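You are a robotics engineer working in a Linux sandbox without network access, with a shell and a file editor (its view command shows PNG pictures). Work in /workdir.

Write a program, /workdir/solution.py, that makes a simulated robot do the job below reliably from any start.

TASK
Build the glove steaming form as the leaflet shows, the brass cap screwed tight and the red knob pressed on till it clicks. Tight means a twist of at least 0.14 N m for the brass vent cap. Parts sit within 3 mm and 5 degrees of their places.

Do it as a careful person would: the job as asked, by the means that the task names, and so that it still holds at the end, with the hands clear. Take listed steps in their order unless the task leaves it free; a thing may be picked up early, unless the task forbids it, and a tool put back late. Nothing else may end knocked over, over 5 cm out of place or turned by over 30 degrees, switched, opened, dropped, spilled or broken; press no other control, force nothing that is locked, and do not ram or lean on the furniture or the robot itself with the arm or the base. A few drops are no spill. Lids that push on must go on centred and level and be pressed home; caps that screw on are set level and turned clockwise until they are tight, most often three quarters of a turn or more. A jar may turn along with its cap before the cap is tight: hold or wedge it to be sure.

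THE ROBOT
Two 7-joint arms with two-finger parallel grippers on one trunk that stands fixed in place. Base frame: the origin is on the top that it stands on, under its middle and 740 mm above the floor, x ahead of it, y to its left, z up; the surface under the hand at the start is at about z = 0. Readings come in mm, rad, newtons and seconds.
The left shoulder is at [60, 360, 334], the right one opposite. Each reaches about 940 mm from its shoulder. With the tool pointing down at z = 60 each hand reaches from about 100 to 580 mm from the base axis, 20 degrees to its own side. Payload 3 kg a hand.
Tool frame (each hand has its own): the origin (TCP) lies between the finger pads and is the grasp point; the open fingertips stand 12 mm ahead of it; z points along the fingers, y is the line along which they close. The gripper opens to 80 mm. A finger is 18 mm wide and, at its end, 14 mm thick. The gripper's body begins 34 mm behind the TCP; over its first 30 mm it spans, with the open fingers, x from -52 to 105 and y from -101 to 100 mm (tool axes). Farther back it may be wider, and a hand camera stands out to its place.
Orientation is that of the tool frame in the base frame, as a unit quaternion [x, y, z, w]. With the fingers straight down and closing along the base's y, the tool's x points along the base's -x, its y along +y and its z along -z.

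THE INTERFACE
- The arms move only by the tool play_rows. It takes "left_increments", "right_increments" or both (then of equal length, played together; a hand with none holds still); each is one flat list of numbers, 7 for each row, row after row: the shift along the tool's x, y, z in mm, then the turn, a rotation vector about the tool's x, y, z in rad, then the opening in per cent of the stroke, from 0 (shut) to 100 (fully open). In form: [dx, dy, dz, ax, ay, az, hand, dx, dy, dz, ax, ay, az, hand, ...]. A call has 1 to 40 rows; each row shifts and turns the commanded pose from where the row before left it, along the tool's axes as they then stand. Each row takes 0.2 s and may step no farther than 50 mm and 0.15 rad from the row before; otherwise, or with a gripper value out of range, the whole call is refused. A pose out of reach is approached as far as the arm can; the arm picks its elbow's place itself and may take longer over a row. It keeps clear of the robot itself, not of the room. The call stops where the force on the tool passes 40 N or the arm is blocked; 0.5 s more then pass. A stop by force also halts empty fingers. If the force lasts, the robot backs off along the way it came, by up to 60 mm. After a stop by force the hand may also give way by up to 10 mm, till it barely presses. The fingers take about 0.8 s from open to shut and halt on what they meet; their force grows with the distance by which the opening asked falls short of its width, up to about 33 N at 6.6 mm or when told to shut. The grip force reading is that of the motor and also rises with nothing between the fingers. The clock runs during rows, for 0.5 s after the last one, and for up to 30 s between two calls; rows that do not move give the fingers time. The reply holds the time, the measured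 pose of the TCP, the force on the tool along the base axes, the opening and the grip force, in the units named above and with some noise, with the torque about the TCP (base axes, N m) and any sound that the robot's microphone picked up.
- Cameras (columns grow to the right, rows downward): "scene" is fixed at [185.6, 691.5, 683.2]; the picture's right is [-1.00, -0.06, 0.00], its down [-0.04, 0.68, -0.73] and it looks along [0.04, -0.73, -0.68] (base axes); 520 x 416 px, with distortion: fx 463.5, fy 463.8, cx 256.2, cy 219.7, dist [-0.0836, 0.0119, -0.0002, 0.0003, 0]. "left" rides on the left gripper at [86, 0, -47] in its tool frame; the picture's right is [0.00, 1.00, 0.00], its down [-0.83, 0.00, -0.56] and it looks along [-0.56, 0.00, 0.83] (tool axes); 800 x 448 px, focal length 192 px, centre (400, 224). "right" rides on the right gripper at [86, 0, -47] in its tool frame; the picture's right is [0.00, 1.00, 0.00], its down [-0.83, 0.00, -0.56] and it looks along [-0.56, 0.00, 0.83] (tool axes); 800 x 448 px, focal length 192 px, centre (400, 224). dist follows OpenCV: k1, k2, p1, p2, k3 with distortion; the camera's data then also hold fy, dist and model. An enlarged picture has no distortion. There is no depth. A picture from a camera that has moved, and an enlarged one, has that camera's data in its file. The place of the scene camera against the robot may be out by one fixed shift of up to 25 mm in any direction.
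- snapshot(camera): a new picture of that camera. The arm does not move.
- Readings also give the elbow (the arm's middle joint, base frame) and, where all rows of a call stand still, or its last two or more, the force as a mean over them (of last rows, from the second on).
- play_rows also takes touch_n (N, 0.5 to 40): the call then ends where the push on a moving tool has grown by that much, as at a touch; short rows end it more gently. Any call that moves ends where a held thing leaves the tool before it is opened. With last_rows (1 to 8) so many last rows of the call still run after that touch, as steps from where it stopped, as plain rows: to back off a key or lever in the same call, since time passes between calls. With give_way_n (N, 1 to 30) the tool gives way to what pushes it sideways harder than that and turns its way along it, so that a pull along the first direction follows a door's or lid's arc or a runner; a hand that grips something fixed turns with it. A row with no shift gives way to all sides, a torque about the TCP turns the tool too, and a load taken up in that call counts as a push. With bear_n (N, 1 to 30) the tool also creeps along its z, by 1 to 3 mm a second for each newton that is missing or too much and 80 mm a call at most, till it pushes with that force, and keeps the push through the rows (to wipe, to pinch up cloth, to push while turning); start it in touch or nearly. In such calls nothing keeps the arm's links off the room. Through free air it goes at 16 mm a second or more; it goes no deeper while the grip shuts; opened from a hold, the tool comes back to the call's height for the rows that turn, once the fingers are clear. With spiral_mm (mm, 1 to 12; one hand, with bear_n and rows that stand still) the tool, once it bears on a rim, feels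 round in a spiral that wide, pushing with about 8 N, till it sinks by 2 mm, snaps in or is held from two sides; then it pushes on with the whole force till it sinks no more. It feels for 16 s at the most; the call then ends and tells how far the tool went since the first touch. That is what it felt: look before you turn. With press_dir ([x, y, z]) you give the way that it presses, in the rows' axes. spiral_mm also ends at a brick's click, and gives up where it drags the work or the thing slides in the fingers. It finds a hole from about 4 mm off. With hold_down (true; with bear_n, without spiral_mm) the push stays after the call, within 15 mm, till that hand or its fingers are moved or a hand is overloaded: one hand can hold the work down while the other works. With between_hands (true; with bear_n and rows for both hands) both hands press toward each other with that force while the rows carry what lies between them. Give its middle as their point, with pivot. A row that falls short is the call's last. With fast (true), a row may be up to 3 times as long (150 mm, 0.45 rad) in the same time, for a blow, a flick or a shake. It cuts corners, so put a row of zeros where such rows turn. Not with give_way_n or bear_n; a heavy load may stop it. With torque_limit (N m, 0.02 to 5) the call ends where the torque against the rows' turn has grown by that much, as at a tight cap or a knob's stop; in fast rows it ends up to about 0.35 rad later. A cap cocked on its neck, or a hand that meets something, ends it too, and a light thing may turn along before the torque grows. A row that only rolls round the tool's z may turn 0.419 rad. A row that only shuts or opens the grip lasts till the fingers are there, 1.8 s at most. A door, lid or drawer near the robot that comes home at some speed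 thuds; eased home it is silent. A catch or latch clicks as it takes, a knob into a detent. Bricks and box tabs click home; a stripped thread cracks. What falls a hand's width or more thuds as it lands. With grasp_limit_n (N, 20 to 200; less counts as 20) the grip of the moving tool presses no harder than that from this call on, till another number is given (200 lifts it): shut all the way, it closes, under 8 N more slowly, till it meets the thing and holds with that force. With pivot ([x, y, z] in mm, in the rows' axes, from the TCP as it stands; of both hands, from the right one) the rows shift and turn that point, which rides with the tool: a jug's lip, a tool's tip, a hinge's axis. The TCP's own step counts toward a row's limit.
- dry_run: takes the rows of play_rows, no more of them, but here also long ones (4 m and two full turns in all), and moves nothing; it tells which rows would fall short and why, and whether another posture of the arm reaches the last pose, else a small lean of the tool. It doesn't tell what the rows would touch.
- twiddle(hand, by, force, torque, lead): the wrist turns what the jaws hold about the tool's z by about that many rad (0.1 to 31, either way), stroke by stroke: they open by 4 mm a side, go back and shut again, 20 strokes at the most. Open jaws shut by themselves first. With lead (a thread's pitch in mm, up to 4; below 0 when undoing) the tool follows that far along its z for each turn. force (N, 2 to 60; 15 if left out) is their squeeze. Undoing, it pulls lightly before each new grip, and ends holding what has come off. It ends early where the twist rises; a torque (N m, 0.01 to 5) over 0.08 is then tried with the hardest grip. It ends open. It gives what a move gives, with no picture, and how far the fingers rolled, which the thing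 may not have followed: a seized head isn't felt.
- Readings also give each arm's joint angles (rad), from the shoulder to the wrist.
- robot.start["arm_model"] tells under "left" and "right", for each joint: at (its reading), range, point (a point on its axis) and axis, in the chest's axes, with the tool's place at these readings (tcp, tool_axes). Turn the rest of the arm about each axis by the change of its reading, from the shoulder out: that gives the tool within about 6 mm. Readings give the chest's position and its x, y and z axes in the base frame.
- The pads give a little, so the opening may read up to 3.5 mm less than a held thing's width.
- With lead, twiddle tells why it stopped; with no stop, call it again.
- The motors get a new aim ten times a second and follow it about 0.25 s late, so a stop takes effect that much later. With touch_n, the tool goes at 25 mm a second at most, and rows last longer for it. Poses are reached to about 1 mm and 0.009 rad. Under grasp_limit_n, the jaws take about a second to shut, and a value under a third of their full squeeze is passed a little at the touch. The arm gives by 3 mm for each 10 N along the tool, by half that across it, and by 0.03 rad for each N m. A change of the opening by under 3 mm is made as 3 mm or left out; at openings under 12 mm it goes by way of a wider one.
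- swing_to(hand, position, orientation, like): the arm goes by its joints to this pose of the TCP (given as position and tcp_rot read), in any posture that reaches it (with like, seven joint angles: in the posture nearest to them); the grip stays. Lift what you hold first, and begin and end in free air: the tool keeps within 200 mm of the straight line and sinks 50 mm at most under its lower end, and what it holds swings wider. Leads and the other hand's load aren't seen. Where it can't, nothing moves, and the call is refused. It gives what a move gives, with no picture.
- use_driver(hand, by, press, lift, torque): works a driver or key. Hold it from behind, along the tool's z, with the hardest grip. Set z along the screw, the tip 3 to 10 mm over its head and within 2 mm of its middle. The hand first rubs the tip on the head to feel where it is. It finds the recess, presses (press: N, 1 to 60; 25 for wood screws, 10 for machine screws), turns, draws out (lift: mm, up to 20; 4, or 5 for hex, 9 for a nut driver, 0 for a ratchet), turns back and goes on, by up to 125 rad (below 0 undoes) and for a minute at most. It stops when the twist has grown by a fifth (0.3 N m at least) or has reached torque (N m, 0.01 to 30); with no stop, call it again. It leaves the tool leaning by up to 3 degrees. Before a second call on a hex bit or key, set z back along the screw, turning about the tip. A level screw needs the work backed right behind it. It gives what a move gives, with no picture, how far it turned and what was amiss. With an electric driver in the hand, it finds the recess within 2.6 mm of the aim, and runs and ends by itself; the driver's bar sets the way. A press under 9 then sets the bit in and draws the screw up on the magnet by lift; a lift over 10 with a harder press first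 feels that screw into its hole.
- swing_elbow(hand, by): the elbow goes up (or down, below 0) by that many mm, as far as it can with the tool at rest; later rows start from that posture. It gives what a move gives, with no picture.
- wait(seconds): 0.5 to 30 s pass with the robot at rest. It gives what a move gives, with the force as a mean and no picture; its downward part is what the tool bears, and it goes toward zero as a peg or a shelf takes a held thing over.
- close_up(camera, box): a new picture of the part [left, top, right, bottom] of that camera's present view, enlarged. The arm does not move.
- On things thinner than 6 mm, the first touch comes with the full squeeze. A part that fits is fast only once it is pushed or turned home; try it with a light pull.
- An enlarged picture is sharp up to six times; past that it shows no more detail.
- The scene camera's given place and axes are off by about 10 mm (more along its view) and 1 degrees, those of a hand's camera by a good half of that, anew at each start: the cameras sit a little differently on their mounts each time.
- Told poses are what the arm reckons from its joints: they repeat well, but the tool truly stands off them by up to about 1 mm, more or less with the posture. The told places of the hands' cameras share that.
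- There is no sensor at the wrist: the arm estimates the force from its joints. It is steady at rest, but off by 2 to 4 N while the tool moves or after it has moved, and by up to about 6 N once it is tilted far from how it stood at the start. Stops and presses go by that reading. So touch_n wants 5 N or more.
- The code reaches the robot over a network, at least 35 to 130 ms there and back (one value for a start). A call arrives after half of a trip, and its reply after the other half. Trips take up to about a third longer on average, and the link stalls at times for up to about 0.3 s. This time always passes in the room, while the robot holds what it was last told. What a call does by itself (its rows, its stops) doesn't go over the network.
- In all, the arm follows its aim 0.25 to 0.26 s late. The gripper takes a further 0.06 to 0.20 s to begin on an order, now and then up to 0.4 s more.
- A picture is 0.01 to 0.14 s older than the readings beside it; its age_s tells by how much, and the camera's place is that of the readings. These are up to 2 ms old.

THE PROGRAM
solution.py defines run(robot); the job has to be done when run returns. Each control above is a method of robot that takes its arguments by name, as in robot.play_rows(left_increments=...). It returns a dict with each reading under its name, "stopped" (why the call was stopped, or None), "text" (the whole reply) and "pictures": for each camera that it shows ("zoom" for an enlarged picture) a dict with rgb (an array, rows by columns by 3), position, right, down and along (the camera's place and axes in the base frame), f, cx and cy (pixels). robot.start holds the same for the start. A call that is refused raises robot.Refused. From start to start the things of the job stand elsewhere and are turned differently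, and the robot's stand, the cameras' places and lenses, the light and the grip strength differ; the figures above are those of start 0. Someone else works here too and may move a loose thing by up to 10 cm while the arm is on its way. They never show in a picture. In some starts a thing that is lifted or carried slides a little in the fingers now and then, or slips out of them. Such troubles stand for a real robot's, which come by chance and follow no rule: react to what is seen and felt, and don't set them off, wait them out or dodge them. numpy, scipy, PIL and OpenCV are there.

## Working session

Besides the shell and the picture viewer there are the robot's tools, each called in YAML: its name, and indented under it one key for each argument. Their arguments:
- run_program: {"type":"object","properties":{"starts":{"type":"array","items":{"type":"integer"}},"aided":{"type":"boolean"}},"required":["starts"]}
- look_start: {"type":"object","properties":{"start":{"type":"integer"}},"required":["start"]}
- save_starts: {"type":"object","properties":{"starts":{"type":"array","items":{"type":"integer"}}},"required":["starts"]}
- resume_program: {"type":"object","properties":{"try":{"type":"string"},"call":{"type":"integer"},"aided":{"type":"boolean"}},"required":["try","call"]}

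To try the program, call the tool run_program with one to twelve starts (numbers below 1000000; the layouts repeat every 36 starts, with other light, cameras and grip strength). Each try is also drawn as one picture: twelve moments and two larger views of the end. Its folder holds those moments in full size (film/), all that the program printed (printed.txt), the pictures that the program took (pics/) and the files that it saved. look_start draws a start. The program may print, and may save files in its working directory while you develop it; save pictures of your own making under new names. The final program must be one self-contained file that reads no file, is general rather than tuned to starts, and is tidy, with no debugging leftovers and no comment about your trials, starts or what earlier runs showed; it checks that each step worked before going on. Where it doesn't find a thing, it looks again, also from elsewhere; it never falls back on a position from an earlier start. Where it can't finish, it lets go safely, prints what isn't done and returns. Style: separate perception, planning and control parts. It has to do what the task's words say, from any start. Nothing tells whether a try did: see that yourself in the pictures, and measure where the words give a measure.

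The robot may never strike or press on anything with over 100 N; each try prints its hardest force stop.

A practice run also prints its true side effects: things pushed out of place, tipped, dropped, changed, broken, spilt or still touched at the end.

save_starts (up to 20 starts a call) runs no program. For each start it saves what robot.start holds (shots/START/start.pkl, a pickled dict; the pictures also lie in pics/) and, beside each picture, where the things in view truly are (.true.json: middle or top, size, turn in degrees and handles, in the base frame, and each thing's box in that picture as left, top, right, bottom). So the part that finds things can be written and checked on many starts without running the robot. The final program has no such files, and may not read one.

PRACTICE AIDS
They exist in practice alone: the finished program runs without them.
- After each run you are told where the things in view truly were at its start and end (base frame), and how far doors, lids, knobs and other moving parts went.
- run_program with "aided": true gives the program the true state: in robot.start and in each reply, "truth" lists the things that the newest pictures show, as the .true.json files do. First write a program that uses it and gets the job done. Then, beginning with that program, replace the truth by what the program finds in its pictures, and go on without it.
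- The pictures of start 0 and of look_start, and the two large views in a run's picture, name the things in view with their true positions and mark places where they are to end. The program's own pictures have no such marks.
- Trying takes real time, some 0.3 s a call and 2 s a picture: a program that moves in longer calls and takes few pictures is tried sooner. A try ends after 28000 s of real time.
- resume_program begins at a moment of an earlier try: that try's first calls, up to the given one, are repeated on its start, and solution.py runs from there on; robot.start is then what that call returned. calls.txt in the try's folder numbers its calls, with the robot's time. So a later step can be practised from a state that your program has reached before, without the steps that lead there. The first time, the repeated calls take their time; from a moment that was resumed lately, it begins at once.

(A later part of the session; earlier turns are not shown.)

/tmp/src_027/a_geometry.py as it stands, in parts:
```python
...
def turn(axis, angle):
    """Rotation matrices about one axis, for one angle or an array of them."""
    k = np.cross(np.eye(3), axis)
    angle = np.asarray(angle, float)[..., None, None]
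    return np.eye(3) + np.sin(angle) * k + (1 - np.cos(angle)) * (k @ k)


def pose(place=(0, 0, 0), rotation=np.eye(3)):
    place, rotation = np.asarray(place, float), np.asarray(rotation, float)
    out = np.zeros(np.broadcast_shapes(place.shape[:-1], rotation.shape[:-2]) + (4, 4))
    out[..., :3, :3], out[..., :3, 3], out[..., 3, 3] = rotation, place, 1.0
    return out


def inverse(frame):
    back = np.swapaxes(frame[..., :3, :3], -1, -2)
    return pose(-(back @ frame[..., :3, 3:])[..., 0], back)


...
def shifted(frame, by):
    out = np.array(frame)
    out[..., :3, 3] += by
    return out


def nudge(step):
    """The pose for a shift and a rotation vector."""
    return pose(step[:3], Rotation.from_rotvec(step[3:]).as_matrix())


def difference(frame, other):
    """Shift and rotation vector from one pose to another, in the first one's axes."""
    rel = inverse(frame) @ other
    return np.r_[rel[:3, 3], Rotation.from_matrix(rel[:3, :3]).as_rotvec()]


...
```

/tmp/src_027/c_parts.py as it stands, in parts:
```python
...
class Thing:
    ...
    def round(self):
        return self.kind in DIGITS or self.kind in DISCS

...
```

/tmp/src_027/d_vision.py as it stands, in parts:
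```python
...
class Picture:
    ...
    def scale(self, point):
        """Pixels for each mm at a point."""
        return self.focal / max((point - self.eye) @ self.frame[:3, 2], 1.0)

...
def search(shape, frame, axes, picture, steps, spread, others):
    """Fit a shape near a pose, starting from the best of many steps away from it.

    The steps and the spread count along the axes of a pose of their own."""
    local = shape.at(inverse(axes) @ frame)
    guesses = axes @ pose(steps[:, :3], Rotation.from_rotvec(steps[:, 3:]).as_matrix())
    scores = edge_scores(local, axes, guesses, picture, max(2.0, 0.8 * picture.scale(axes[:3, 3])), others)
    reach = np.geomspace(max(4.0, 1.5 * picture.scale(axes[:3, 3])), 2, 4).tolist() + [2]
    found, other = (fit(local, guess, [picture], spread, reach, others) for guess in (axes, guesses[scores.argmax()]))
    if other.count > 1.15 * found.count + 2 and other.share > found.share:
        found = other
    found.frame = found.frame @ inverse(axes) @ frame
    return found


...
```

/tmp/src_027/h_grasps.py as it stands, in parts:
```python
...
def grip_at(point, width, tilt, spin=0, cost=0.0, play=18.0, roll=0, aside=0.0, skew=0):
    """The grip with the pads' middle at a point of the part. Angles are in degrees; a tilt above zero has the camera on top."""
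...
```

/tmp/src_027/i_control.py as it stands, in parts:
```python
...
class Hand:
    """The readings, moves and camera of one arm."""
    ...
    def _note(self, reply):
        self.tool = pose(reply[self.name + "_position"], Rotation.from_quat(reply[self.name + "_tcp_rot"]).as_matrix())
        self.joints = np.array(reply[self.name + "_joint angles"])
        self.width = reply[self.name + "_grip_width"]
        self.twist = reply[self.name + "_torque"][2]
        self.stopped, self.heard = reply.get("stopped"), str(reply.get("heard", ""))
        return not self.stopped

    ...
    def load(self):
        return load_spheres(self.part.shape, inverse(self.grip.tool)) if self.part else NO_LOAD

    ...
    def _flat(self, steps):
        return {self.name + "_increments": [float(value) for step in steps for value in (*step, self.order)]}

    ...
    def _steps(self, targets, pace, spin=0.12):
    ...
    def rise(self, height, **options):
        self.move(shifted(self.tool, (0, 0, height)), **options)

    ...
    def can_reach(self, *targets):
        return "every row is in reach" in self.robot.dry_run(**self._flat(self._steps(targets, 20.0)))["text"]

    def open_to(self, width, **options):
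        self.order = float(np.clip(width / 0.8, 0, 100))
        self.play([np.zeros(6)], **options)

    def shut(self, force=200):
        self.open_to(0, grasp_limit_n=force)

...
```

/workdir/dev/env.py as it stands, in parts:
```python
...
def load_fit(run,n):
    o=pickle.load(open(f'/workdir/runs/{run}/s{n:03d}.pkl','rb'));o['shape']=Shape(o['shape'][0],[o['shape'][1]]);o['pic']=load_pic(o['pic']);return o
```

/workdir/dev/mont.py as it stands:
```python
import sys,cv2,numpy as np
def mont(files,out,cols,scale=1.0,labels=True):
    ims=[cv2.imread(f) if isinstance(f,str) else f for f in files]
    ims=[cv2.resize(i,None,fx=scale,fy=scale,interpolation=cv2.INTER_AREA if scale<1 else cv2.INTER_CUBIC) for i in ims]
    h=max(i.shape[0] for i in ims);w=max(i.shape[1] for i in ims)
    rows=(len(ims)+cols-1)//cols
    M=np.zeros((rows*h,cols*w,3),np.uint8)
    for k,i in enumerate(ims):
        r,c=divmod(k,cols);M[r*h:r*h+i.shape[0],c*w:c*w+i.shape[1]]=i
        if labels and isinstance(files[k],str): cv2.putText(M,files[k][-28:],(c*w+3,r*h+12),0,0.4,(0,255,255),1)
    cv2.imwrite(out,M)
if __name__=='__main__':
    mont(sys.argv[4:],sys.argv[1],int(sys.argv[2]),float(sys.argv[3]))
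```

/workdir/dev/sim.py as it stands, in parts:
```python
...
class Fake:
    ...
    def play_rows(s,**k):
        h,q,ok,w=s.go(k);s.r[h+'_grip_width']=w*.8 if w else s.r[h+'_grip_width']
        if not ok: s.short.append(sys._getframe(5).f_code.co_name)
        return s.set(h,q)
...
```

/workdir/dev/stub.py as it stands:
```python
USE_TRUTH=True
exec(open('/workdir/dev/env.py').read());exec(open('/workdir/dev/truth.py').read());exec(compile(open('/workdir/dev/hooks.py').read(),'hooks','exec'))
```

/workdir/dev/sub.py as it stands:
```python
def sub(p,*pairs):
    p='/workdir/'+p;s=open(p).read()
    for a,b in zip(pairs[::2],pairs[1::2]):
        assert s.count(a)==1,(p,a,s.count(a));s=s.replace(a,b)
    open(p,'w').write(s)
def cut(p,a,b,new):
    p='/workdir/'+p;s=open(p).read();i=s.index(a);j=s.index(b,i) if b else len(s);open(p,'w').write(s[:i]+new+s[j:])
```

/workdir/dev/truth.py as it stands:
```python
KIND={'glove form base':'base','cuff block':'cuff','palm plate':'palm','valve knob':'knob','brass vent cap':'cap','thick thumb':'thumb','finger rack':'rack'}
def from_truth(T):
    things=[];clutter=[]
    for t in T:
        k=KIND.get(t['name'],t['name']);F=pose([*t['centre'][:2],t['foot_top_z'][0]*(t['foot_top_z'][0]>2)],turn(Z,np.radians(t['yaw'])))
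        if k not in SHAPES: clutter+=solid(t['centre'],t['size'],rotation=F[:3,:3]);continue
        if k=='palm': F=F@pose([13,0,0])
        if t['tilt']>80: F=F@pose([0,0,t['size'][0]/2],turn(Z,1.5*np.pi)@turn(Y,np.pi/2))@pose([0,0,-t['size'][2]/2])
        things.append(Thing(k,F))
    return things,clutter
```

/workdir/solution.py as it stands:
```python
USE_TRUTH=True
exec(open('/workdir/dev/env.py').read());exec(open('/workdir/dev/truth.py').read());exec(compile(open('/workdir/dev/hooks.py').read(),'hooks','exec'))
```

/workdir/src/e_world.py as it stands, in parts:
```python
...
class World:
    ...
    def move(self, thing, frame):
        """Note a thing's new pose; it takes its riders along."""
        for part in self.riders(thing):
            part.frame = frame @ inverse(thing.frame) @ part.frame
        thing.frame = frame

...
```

View /workdir/dev/m.png

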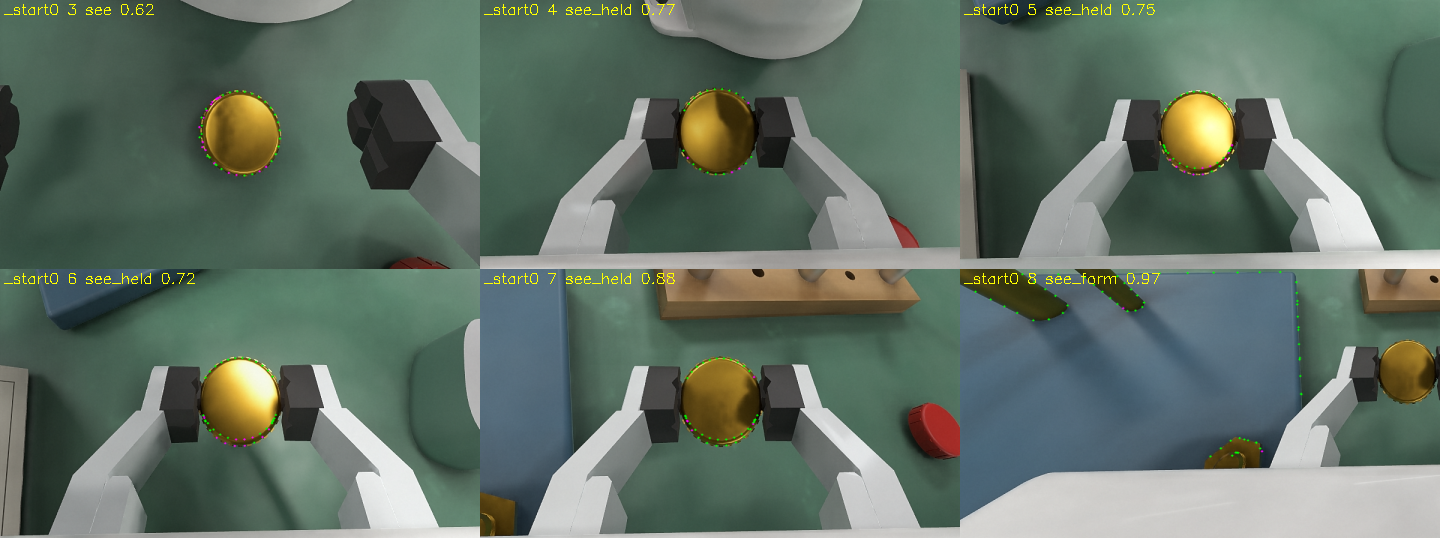

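```bash
cd /workdir && export OMP_NUM_THREADS=1 OPENBLAS_NUM_THREADS=1
cat > /tmp/a.py <<'EOF'
exec(open('/workdir/dev/env.py').read())
n=0
for f in sorted(glob.glob('/workdir/runs/02[67]_*/s[0-9]*.pkl')):
    run=f.split('/')[-2];k=int(f[-7:-4]);o=pickle.load(open(f,'rb'));d=difference(o['axes'],o['found']@inverse(o['frame'])@o['axes'])*[1,1,1,57,57,57];n+=1
    if np.abs(d).max()<2.5: continue
    o=load_fit(run,k);pic=o['pic'];axes=o['axes'];local=o['shape'].at(inverse(axes)@o['frame'])
    reach=np.geomspace(max(4.0,1.5*pic.scale(axes[:3,3])),2,4).tolist()+[2];a=fit(local,axes,[pic],o['spread'],reach,o['others'])
    if np.abs(difference(a.frame@inverse(axes)@o['frame'],o['found'])[:3]).max()>1 and o['share']-a.share<.3: print(run[2:],k,o['who'],o['kind'],d.round(1),f"{a.share:.2f}->{o['share']:.2f}")
print(n)
EOF
python /tmp/a.py; grep -n "^[0-9]* 5[34][0-9]\." runs/027_start17/calls.txt | tail -12 | cut -d: -f2 | tr '\n' ';'
```

```text
6_start13 9 see_held cap [ 0.6 -0.1  0.2  0.3  4.7 -0.2] 0.68->0.84
6_start13 16 see_held cap [ 0.7  0.2 -0.5 -0.1 -5.6  0. ] 0.61->0.70
6_start16 7 see_seated cap [-0.2  0.3  4.5 -0.1 -0.1 -0. ] 0.52->0.82
6_start20 20 see_held cuff [-4.3  0.   3.3  0.2  1.7 -0.1] 0.59->0.84
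6_start20 21 see_held cuff [-6.1  0.   2.8 -0.2 -0.3  0.1] 0.55->0.78
7_start0 5 see_held cap [ -4.3  -0.6   6.3   0.1 -15.5   0.1] 0.71->0.75
7_start14 8 see_seated cap [ 0.3 -0.3  4.3  0.   0.2 -0. ] 0.48->0.76
7_start16 1 see cap [-4.7  6.9  0.   0.  -0.  -0. ] 0.02->0.08
7_start16 8 see_seated cap [ 0.   0.1  3.5 -0.4  0.3 -0. ] 0.67->0.85
7_start18 19 see_seated cap [0.2 0.  4.  0.1 0.2 0. ] 0.42->0.71
7_start30 38 see_form base [-0.2 -3.4 -0.1 -0.   0.   4. ] 0.18->0.26
7_start30 39 see_form base [-1.4 -2.6 -0.1 -0.   0.   2.2] 0.42->0.45
7_start30 61 see_form base [4.1 1.8 0.  0.  0.  0.8] 0.40->0.61
1340
274 534.2 s close_up;275 534.4 s dry_run;276 535.5 s play_rows;277 536.3 s play_rows;278 539.0 s play_rows;279 539.8 s play_rows;280 540.6 s play_rows;281 541.3 s play_rows;282 542.5 s play_rows;283 545.2 s play_rows;284 546.3 s play_rows;285 548.3 s swing_to;
```

```bash
cd /workdir && python - <<'EOF'
exec(open('dev/sub.py').read())
sub('src/d_vision.py','other.share > found.share:','other.share > found.share + 0.1:')
EOF
cat > solution.py <<'EOF'
exec(open('/workdir/dev/env.py').read())
def run(robot):
    h=Hand(robot,'left');h.order=0;print(h.tool[:3,3],h.tool[:3,1],h.tool[:3,2],h.width)
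    def truth(r):
        t=[x for x in robot.snapshot(camera='left')['truth'] if 'base' in x['name']];return t and {k:v for k,v in t[0].items() if k not in('name','box','size')}
    for k in range(10):
        r=robot.play_rows(**h._flat(h._steps([shifted(h.tool,(4,8,0))],3.)));h._note(r);print(r['left_position'],r['left_force'],r['left_torque'],r['left_grip_width'],r['stopped'] and r['stopped'][:60], truth(r) if k%3==0 else '')
        if r['stopped']: break
    h.open_to(60);h.rise(70)
EOF
```

```text
(no output)
```

resume_program:
  try: "027_start17"
  call: 282
  aided: true

```text
start 17: the program ran to its end; ended at 548 s after 6 calls; force stops 0; side effects: none; picture: runs/029_start17/film.png
truly, at the start (base frame, mm): glove form base middle [127.0, -181.0, 49.0], turned 160.0 degrees; cuff block middle [142.0, -13.0, 23.0], turned 98.0 degrees; palm plate middle [317.0, 31.0, 41.0], turned 179.0 degrees; medium finger middle [348.0, -340.0, 46.0], turned -85.0 degrees; long finger middle [331.0, -161.0, 53.0], turned -85.0 degrees; medium finger middle [339.0, -250.0, 46.0], turned -85.0 degrees; thick thumb middle [339.0, -451.0, 11.0], turned 28.0 degrees; valve knob middle [391.0, -87.0, 9.0], turned -37.0 degrees; brass vent cap middle [444.0, -280.0, 8.0], turned -5.0 degrees; banded glove pair middle [582.0, -485.0, 30.0], turned -91.0 degrees; banded glove pair middle [590.0, -329.0, 30.0], turned -86.0 degrees; banded glove pair middle [577.0, -478.0, 10.0], turned -97.0 degrees; banded glove pair middle [591.0, -330.0, 10.0], turned -84.0 degrees; finger rack middle [339.0, -250.0, 11.0], turned -85.0 degrees; leaflet middle [545.0, 366.0, 133.0], turned -99.0 degrees
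truly, at the end (base frame, mm): glove form base middle [127.0, -179.0, 49.0], turned 160.0 degrees; cuff block middle [110.0, -226.0, 47.0], turned 160.0 degrees; palm plate middle [317.0, 31.0, 41.0], turned 179.0 degrees; medium finger middle [348.0, -340.0, 46.0], turned -85.0 degrees; long finger middle [331.0, -161.0, 53.0], turned -85.0 degrees; medium finger middle [339.0, -250.0, 46.0], turned -85.0 degrees; thick thumb middle [339.0, -451.0, 11.0], turned 28.0 degrees; valve knob middle [205.0, -165.0, 41.0], turned -132.0 degrees; brass vent cap middle [78.0, -118.0, 38.0], turned 154.0 degrees; finger rack middle [339.0, -250.0, 11.0], turned -85.0 degrees
[ 111.2 -226.4   89.5] [ 0.94 -0.35 -0.  ] [-0.18 -0.47 -0.86] 38.9
[111.9, -223.3, 89.6] [-6.5, -13.0, 1.5] [0.19, 0.29, 0.05] 38.9 None {'centre': [127.0, -180.0, 49.0], 'yaw': 160.0, 'tilt': 0, 'foot_top_z': [0.0, 97.0]}
[115.5, -215.3, 89.7] [-8.1, -19.5, 0.7] [0.16, -0.09, 0.05] 38.9 None 
[122.9, -202.4, 88.9] [-0.9, -1.2, 1.3] [0.17, -0.17, 0.01] 0.0 stopped in row 3 (left hand): the held thing left the tool;
```

```bash
cd /workdir && cat > solution.py <<'EOF'
exec(open('/workdir/dev/env.py').read())
def run(robot):
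    h=Hand(robot,'left');B=pose((127,-181,0),turn(Z,np.radians(160)));d=-B[:3,1];T=h.tool
    def truth():
        t=[x for x in robot.snapshot(camera='left')['truth'] if 'base' in x['name']];return t and [t[0][k] for k in('centre','yaw','tilt')]
    h.open_to(60);T2=shifted(T,-22*d+6*Z);print(h.can_reach(T2));h.move(T2);h.open_to(15);print(h.tool[:3,3],T2[:3,3]);T2=shifted(T2,-6*Z);h.move(T2);print(h.tool[:3,3],T2[:3,3])
    for k in range(9):
        r=robot.play_rows(**h._flat(h._steps([shifted(T2,d*10*(k+1))],3.)));h._note(r);print(r['left_position'],r['left_force'],r['stopped'] and r['stopped'][:80], truth() if k%2==0 else '')
        if r['stopped']: break
    h.move(shifted(h.tool,-8*d));h.rise(70)
EOF
```

```text
(no output)
```

resume_program:
  try: "027_start17"
  call: 282
  aided: true

```text
start 17: the program ran to its end; ended at 554 s after 10 calls; force stops 0; side effects: none; picture: runs/030_start17/film.png
truly, at the start (base frame, mm): glove form base middle [127.0, -181.0, 49.0], turned 160.0 degrees; cuff block middle [142.0, -13.0, 23.0], turned 98.0 degrees; palm plate middle [317.0, 31.0, 41.0], turned 179.0 degrees; medium finger middle [348.0, -340.0, 46.0], turned -85.0 degrees; long finger middle [331.0, -161.0, 53.0], turned -85.0 degrees; medium finger middle [339.0, -250.0, 46.0], turned -85.0 degrees; thick thumb middle [339.0, -451.0, 11.0], turned 28.0 degrees; valve knob middle [391.0, -87.0, 9.0], turned -37.0 degrees; brass vent cap middle [444.0, -280.0, 8.0], turned -5.0 degrees; banded glove pair middle [582.0, -485.0, 30.0], turned -91.0 degrees; banded glove pair middle [590.0, -329.0, 30.0], turned -86.0 degrees; banded glove pair middle [577.0, -478.0, 10.0], turned -97.0 degrees; banded glove pair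 middle [591.0, -330.0, 10.0], turned -84.0 degrees; finger rack middle [339.0, -250.0, 11.0], turned -85.0 degrees; leaflet middle [545.0, 366.0, 133.0], turned -99.0 degrees
truly, at the end (base frame, mm): glove form base middle [127.0, -170.0, 49.0], turned 158.0 degrees; cuff block middle [109.0, -217.0, 47.0], turned 159.0 degrees; palm plate middle [317.0, 31.0, 41.0], turned 179.0 degrees; medium finger middle [348.0, -340.0, 46.0], turned -85.0 degrees; long finger middle [331.0, -161.0, 53.0], turned -85.0 degrees; medium finger middle [339.0, -250.0, 46.0], turned -85.0 degrees; thick thumb middle [339.0, -451.0, 11.0], turned 28.0 degrees; valve knob middle [205.0, -158.0, 41.0], turned -133.0 degrees; finger rack middle [339.0, -250.0, 11.0], turned -85.0 degrees
True
[ 103.2 -246.6   95.3] [ 103.68 -247.07   95.5 ]
[ 103.5 -247.8   89.9] [ 103.68 -247.07   89.5 ]
[105.2, -242.8, 89.3] [-2.6, -19.8, -0.1] None [[127.0, -180.0, 49.0], 160.0, 0]
[107.0, -233.6, 91.3] [1.8, -1.1, 1.4] stopped in row 4 (left hand): the held thing left the tool; the commanded pose i
```

```bash
cd /workdir && sed -i "s/        if r\['stopped'\]: break/        if r['stopped'] and 'held' not in r['stopped']: break/; s/r\['stopped'\]\[:80\]/r['stopped'][28:60]/" solution.py
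```

```text
(no output)
```

resume_program:
  try: "027_start17"
  call: 282
  aided: true

```text
start 17: the program ran to its end; ended at 559 s after 15 calls; force stops 1, the hardest at 43 N; side effects: none; picture: runs/031_start17/film.png
truly, at the start (base frame, mm): glove form base middle [127.0, -181.0, 49.0], turned 160.0 degrees; cuff block middle [142.0, -13.0, 23.0], turned 98.0 degrees; palm plate middle [317.0, 31.0, 41.0], turned 179.0 degrees; medium finger middle [348.0, -340.0, 46.0], turned -85.0 degrees; long finger middle [331.0, -161.0, 53.0], turned -85.0 degrees; medium finger middle [339.0, -250.0, 46.0], turned -85.0 degrees; thick thumb middle [339.0, -451.0, 11.0], turned 28.0 degrees; valve knob middle [391.0, -87.0, 9.0], turned -37.0 degrees; brass vent cap middle [444.0, -280.0, 8.0], turned -5.0 degrees; banded glove pair middle [582.0, -485.0, 30.0], turned -91.0 degrees; banded glove pair middle [590.0, -329.0, 30.0], turned -86.0 degrees; banded glove pair middle [577.0, -478.0, 10.0], turned -97.0 degrees; banded glove pair middle [591.0, -330.0, 10.0], turned -84.0 degrees; finger rack middle [339.0, -250.0, 11.0], turned -85.0 degrees; leaflet middle [545.0, 366.0, 133.0], turned -99.0 degrees
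truly, at the end (base frame, mm): glove form base middle [139.0, -138.0, 49.0], turned 161.0 degrees; cuff block middle [124.0, -185.0, 47.0], turned 161.0 degrees; palm plate middle [317.0, 31.0, 41.0], turned 179.0 degrees; medium finger middle [348.0, -340.0, 46.0], turned -85.0 degrees; long finger middle [331.0, -161.0, 53.0], turned -85.0 degrees; medium finger middle [339.0, -250.0, 46.0], turned -85.0 degrees; thick thumb middle [339.0, -451.0, 11.0], turned 28.0 degrees; valve knob middle [217.0, -122.0, 41.0], turned -130.0 degrees; finger rack middle [339.0, -250.0, 11.0], turned -85.0 degrees
True
[ 103.2 -246.6   95.3] [ 103.68 -247.07   95.5 ]
[ 103.5 -247.8   89.9] [ 103.68 -247.07   89.5 ]
[105.2, -242.8, 89.3] [-2.6, -19.8, -0.1] None [[127.0, -180.0, 49.0], 160.0, 0]
[106.7, -236.4, 91.7] [0.6, -2.2, 0.7] : the held thing left the tool;  
[110.7, -225.6, 93.3] [-6.6, -23.6, 5.7] None [[132.0, -163.0, 49.0], 160.0, 0]
[115.9, -211.7, 93.0] [-7.9, -29.4, 14.0] None 
[118.0, -201.8, 92.1] [1.2, 0.6, 0.2] : the force on the tool passed i [[139.0, -138.0, 49.0], 161.0, 0]
```

```bash
cd /workdir
cat > solution.py <<'EOF'
exec(open('/workdir/dev/env.py').read())
def run(robot):
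    h=Hand(robot,'left');B=pose((127,-181,0),turn(Z,np.radians(160)))
    def truth():
        t=[x for x in robot.snapshot(camera='left')['truth'] if 'base' in x['name']];return t and [t[0][k] for k in('centre','yaw','tilt')]
    h.open_to(60);h.rise(70);h.shut()
    p=np.array([-95,55,0.]);n=X
    g=grip_at((-95-9,55,13),0,0,0);g2=grip_at((-95-9,55,13),0,0,180)
    if abs(difference(h.tool,B@g2.tool)[5])<abs(difference(h.tool,B@g.tool)[5]): g=g2
    T=B@pose(-5*n)@g.tool;h.move(shifted(T,140*Z));print(h.can_reach(T),h.joints);h.move(T,pace=10.,touch_n=10);print(h.tool[:3,3],T[:3,3])
    c=65.
    for k in range(8):
        W=[]
        for _ in range(5):
            m=np.cross(p,n)[2]/c**2;s=3/(1+m*m*c*c);B=B@nudge(np.r_[n*s,0,0,m*s]);W.append(B@g.tool)
        r=robot.play_rows(**h._flat(h._steps(W,3.1)));h._note(r);print(r['left_force'],r['stopped'] and r['stopped'][28:60],B[:2,3].round(),np.degrees(np.arctan2(B[1,0],B[0,0])).round(), truth() if k%2 else '')
        if r['stopped'] and 'held' not in r['stopped']: break
    h.move(B@pose(-5*n)@g.tool);h.rise(90)
EOF
```

```text
(no output)
```

resume_program:
  try: "027_start17"
  call: 282
  aided: true

```text
start 17: the program crashed; ended at 568 s after 16 calls; force stops 0; side effects: none; picture: runs/032_start17/film.png
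truly, at the start (base frame, mm): glove form base middle [127.0, -181.0, 49.0], turned 160.0 degrees; cuff block middle [142.0, -13.0, 23.0], turned 98.0 degrees; palm plate middle [317.0, 31.0, 41.0], turned 179.0 degrees; medium finger middle [348.0, -340.0, 46.0], turned -85.0 degrees; long finger middle [331.0, -161.0, 53.0], turned -85.0 degrees; medium finger middle [339.0, -250.0, 46.0], turned -85.0 degrees; thick thumb middle [339.0, -451.0, 11.0], turned 28.0 degrees; valve knob middle [391.0, -87.0, 9.0], turned -37.0 degrees; brass vent cap middle [444.0, -280.0, 8.0], turned -5.0 degrees; banded glove pair middle [582.0, -485.0, 30.0], turned -91.0 degrees; banded glove pair middle [590.0, -329.0, 30.0], turned -86.0 degrees; banded glove pair middle [577.0, -478.0, 10.0], turned -97.0 degrees; banded glove pair middle [591.0, -330.0, 10.0], turned -84.0 degrees; finger rack middle [339.0, -250.0, 11.0], turned -85.0 degrees; leaflet middle [545.0, 366.0, 133.0], turned -99.0 degrees
truly, at the end (base frame, mm): glove form base middle [127.0, -180.0, 49.0], turned 160.0 degrees; cuff block middle [109.0, -227.0, 47.0], turned 160.0 degrees; palm plate middle [317.0, 31.0, 41.0], turned 179.0 degrees; medium finger middle [348.0, -340.0, 46.0], turned -85.0 degrees; long finger middle [331.0, -161.0, 53.0], turned -85.0 degrees; medium finger middle [339.0, -250.0, 46.0], turned -85.0 degrees; thick thumb middle [339.0, -451.0, 11.0], turned 28.0 degrees; valve knob middle [205.0, -167.0, 41.0], turned -132.0 degrees; brass vent cap middle [77.0, -119.0, 38.0], turned 154.0 degrees; finger rack middle [339.0, -250.0, 11.0], turned -85.0 degrees; banded glove pair middle [590.0, -329.0, 30.0], turned -86.0 degrees; banded glove pair middle [591.0, -330.0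, 10.0], turned -84.0 degrees; banded glove pair middle [577.0, -478.0, 10.0], turned -97.0 degrees; banded glove pair middle [582.0, -485.0, 30.0], turned -91.0 degrees
False [ 0.42  0.68  0.98  2.03 -0.56  0.64 -1.12]
[ 199.4 -264.7   49.2] [ 210.62 -269.96   16.  ]
[-0.4, -0.4, 0.7] None [ 119. -178.] 153.0 
[-0.4, -0.5, 0.6] None [ 111. -173.] 147.0 [[127.0, -180.0, 49.0], 160.0, 0]
[-0.2, -0.5, 0.7] None [ 104. -168.] 140.0 
[-0.4, -0.5, 0.8] None [  98. -162.] 134.0 [[127.0, -180.0, 49.0], 160.0, 0]
[-0.3, -0.5, 0.7] None [  92. -156.] 127.0 
[-0.3, -0.4, 0.7] None [  87. -149.] 121.0 [[127.0, -180.0, 49.0], 160.0, 0]
Traceback (most recent call last):
  File "solution.py", line 16, in run
    r=robot.play_rows(**h._flat(h._steps(W,3.1)));h._note(r);print(r['left_force'],r['stopped'] and r['stopped'][28:60],B[:2,3].round(),np.degrees(np.arctan2(B[1,0],B[0,0])).round(), truth() if k%2 else '')
Refused: increments must be a list of 7 to 280 entries
```

```bash
cd /workdir; cp dev/stub.py solution.py; wc -l src/*.py dev/*.py | tail -60
```

```text
    84 src/a_geometry.py
   119 src/b_shapes.py
   180 src/c_parts.py
   261 src/d_vision.py
   251 src/e_world.py
   108 src/f_kinematics.py
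   223 src/g_room.py
   370 src/h_grasps.py
   161 src/i_control.py
   411 src/j_job.py
    85 dev/bundle.py
    21 dev/env.py
     7 dev/fits.py
    86 dev/hooks.py
    29 dev/lay.py
    78 dev/lib.py
    13 dev/mont.py
    96 dev/sim.py
     2 dev/stub.py
     7 dev/sub.py
    19 dev/sv.py
    12 dev/t0.py
     7 dev/t1.py
    26 dev/t_base.py
    25 dev/t_cal.py
    12 dev/t_cal2.py
    18 dev/t_cal3.py
    14 dev/t_cal4.py
     5 dev/t_cal5.py
    12 dev/t_draw.py
    24 dev/t_fing.py
    14 dev/t_g.py
    11 dev/t_gs.py
    15 dev/t_gs2.py
     2 dev/t_hold.py
    21 dev/t_kin.py
    10 dev/t_lf.py
    10 dev/t_ov.py
    11 dev/t_ov2.py
    16 dev/t_ov3.py
    52 dev/t_parts.py
    21 dev/t_plan.py
    22 dev/t_plan2.py
     9 dev/t_rng.py
    12 dev/t_self.py
     7 dev/t_sv0.py
    25 dev/t_up.py
    10 dev/top.py
    11 dev/tri.py
    10 dev/truth.py
    14 dev/why.py
    18 dev/why2.py
    75 dev/xp.py
  3162 total
```

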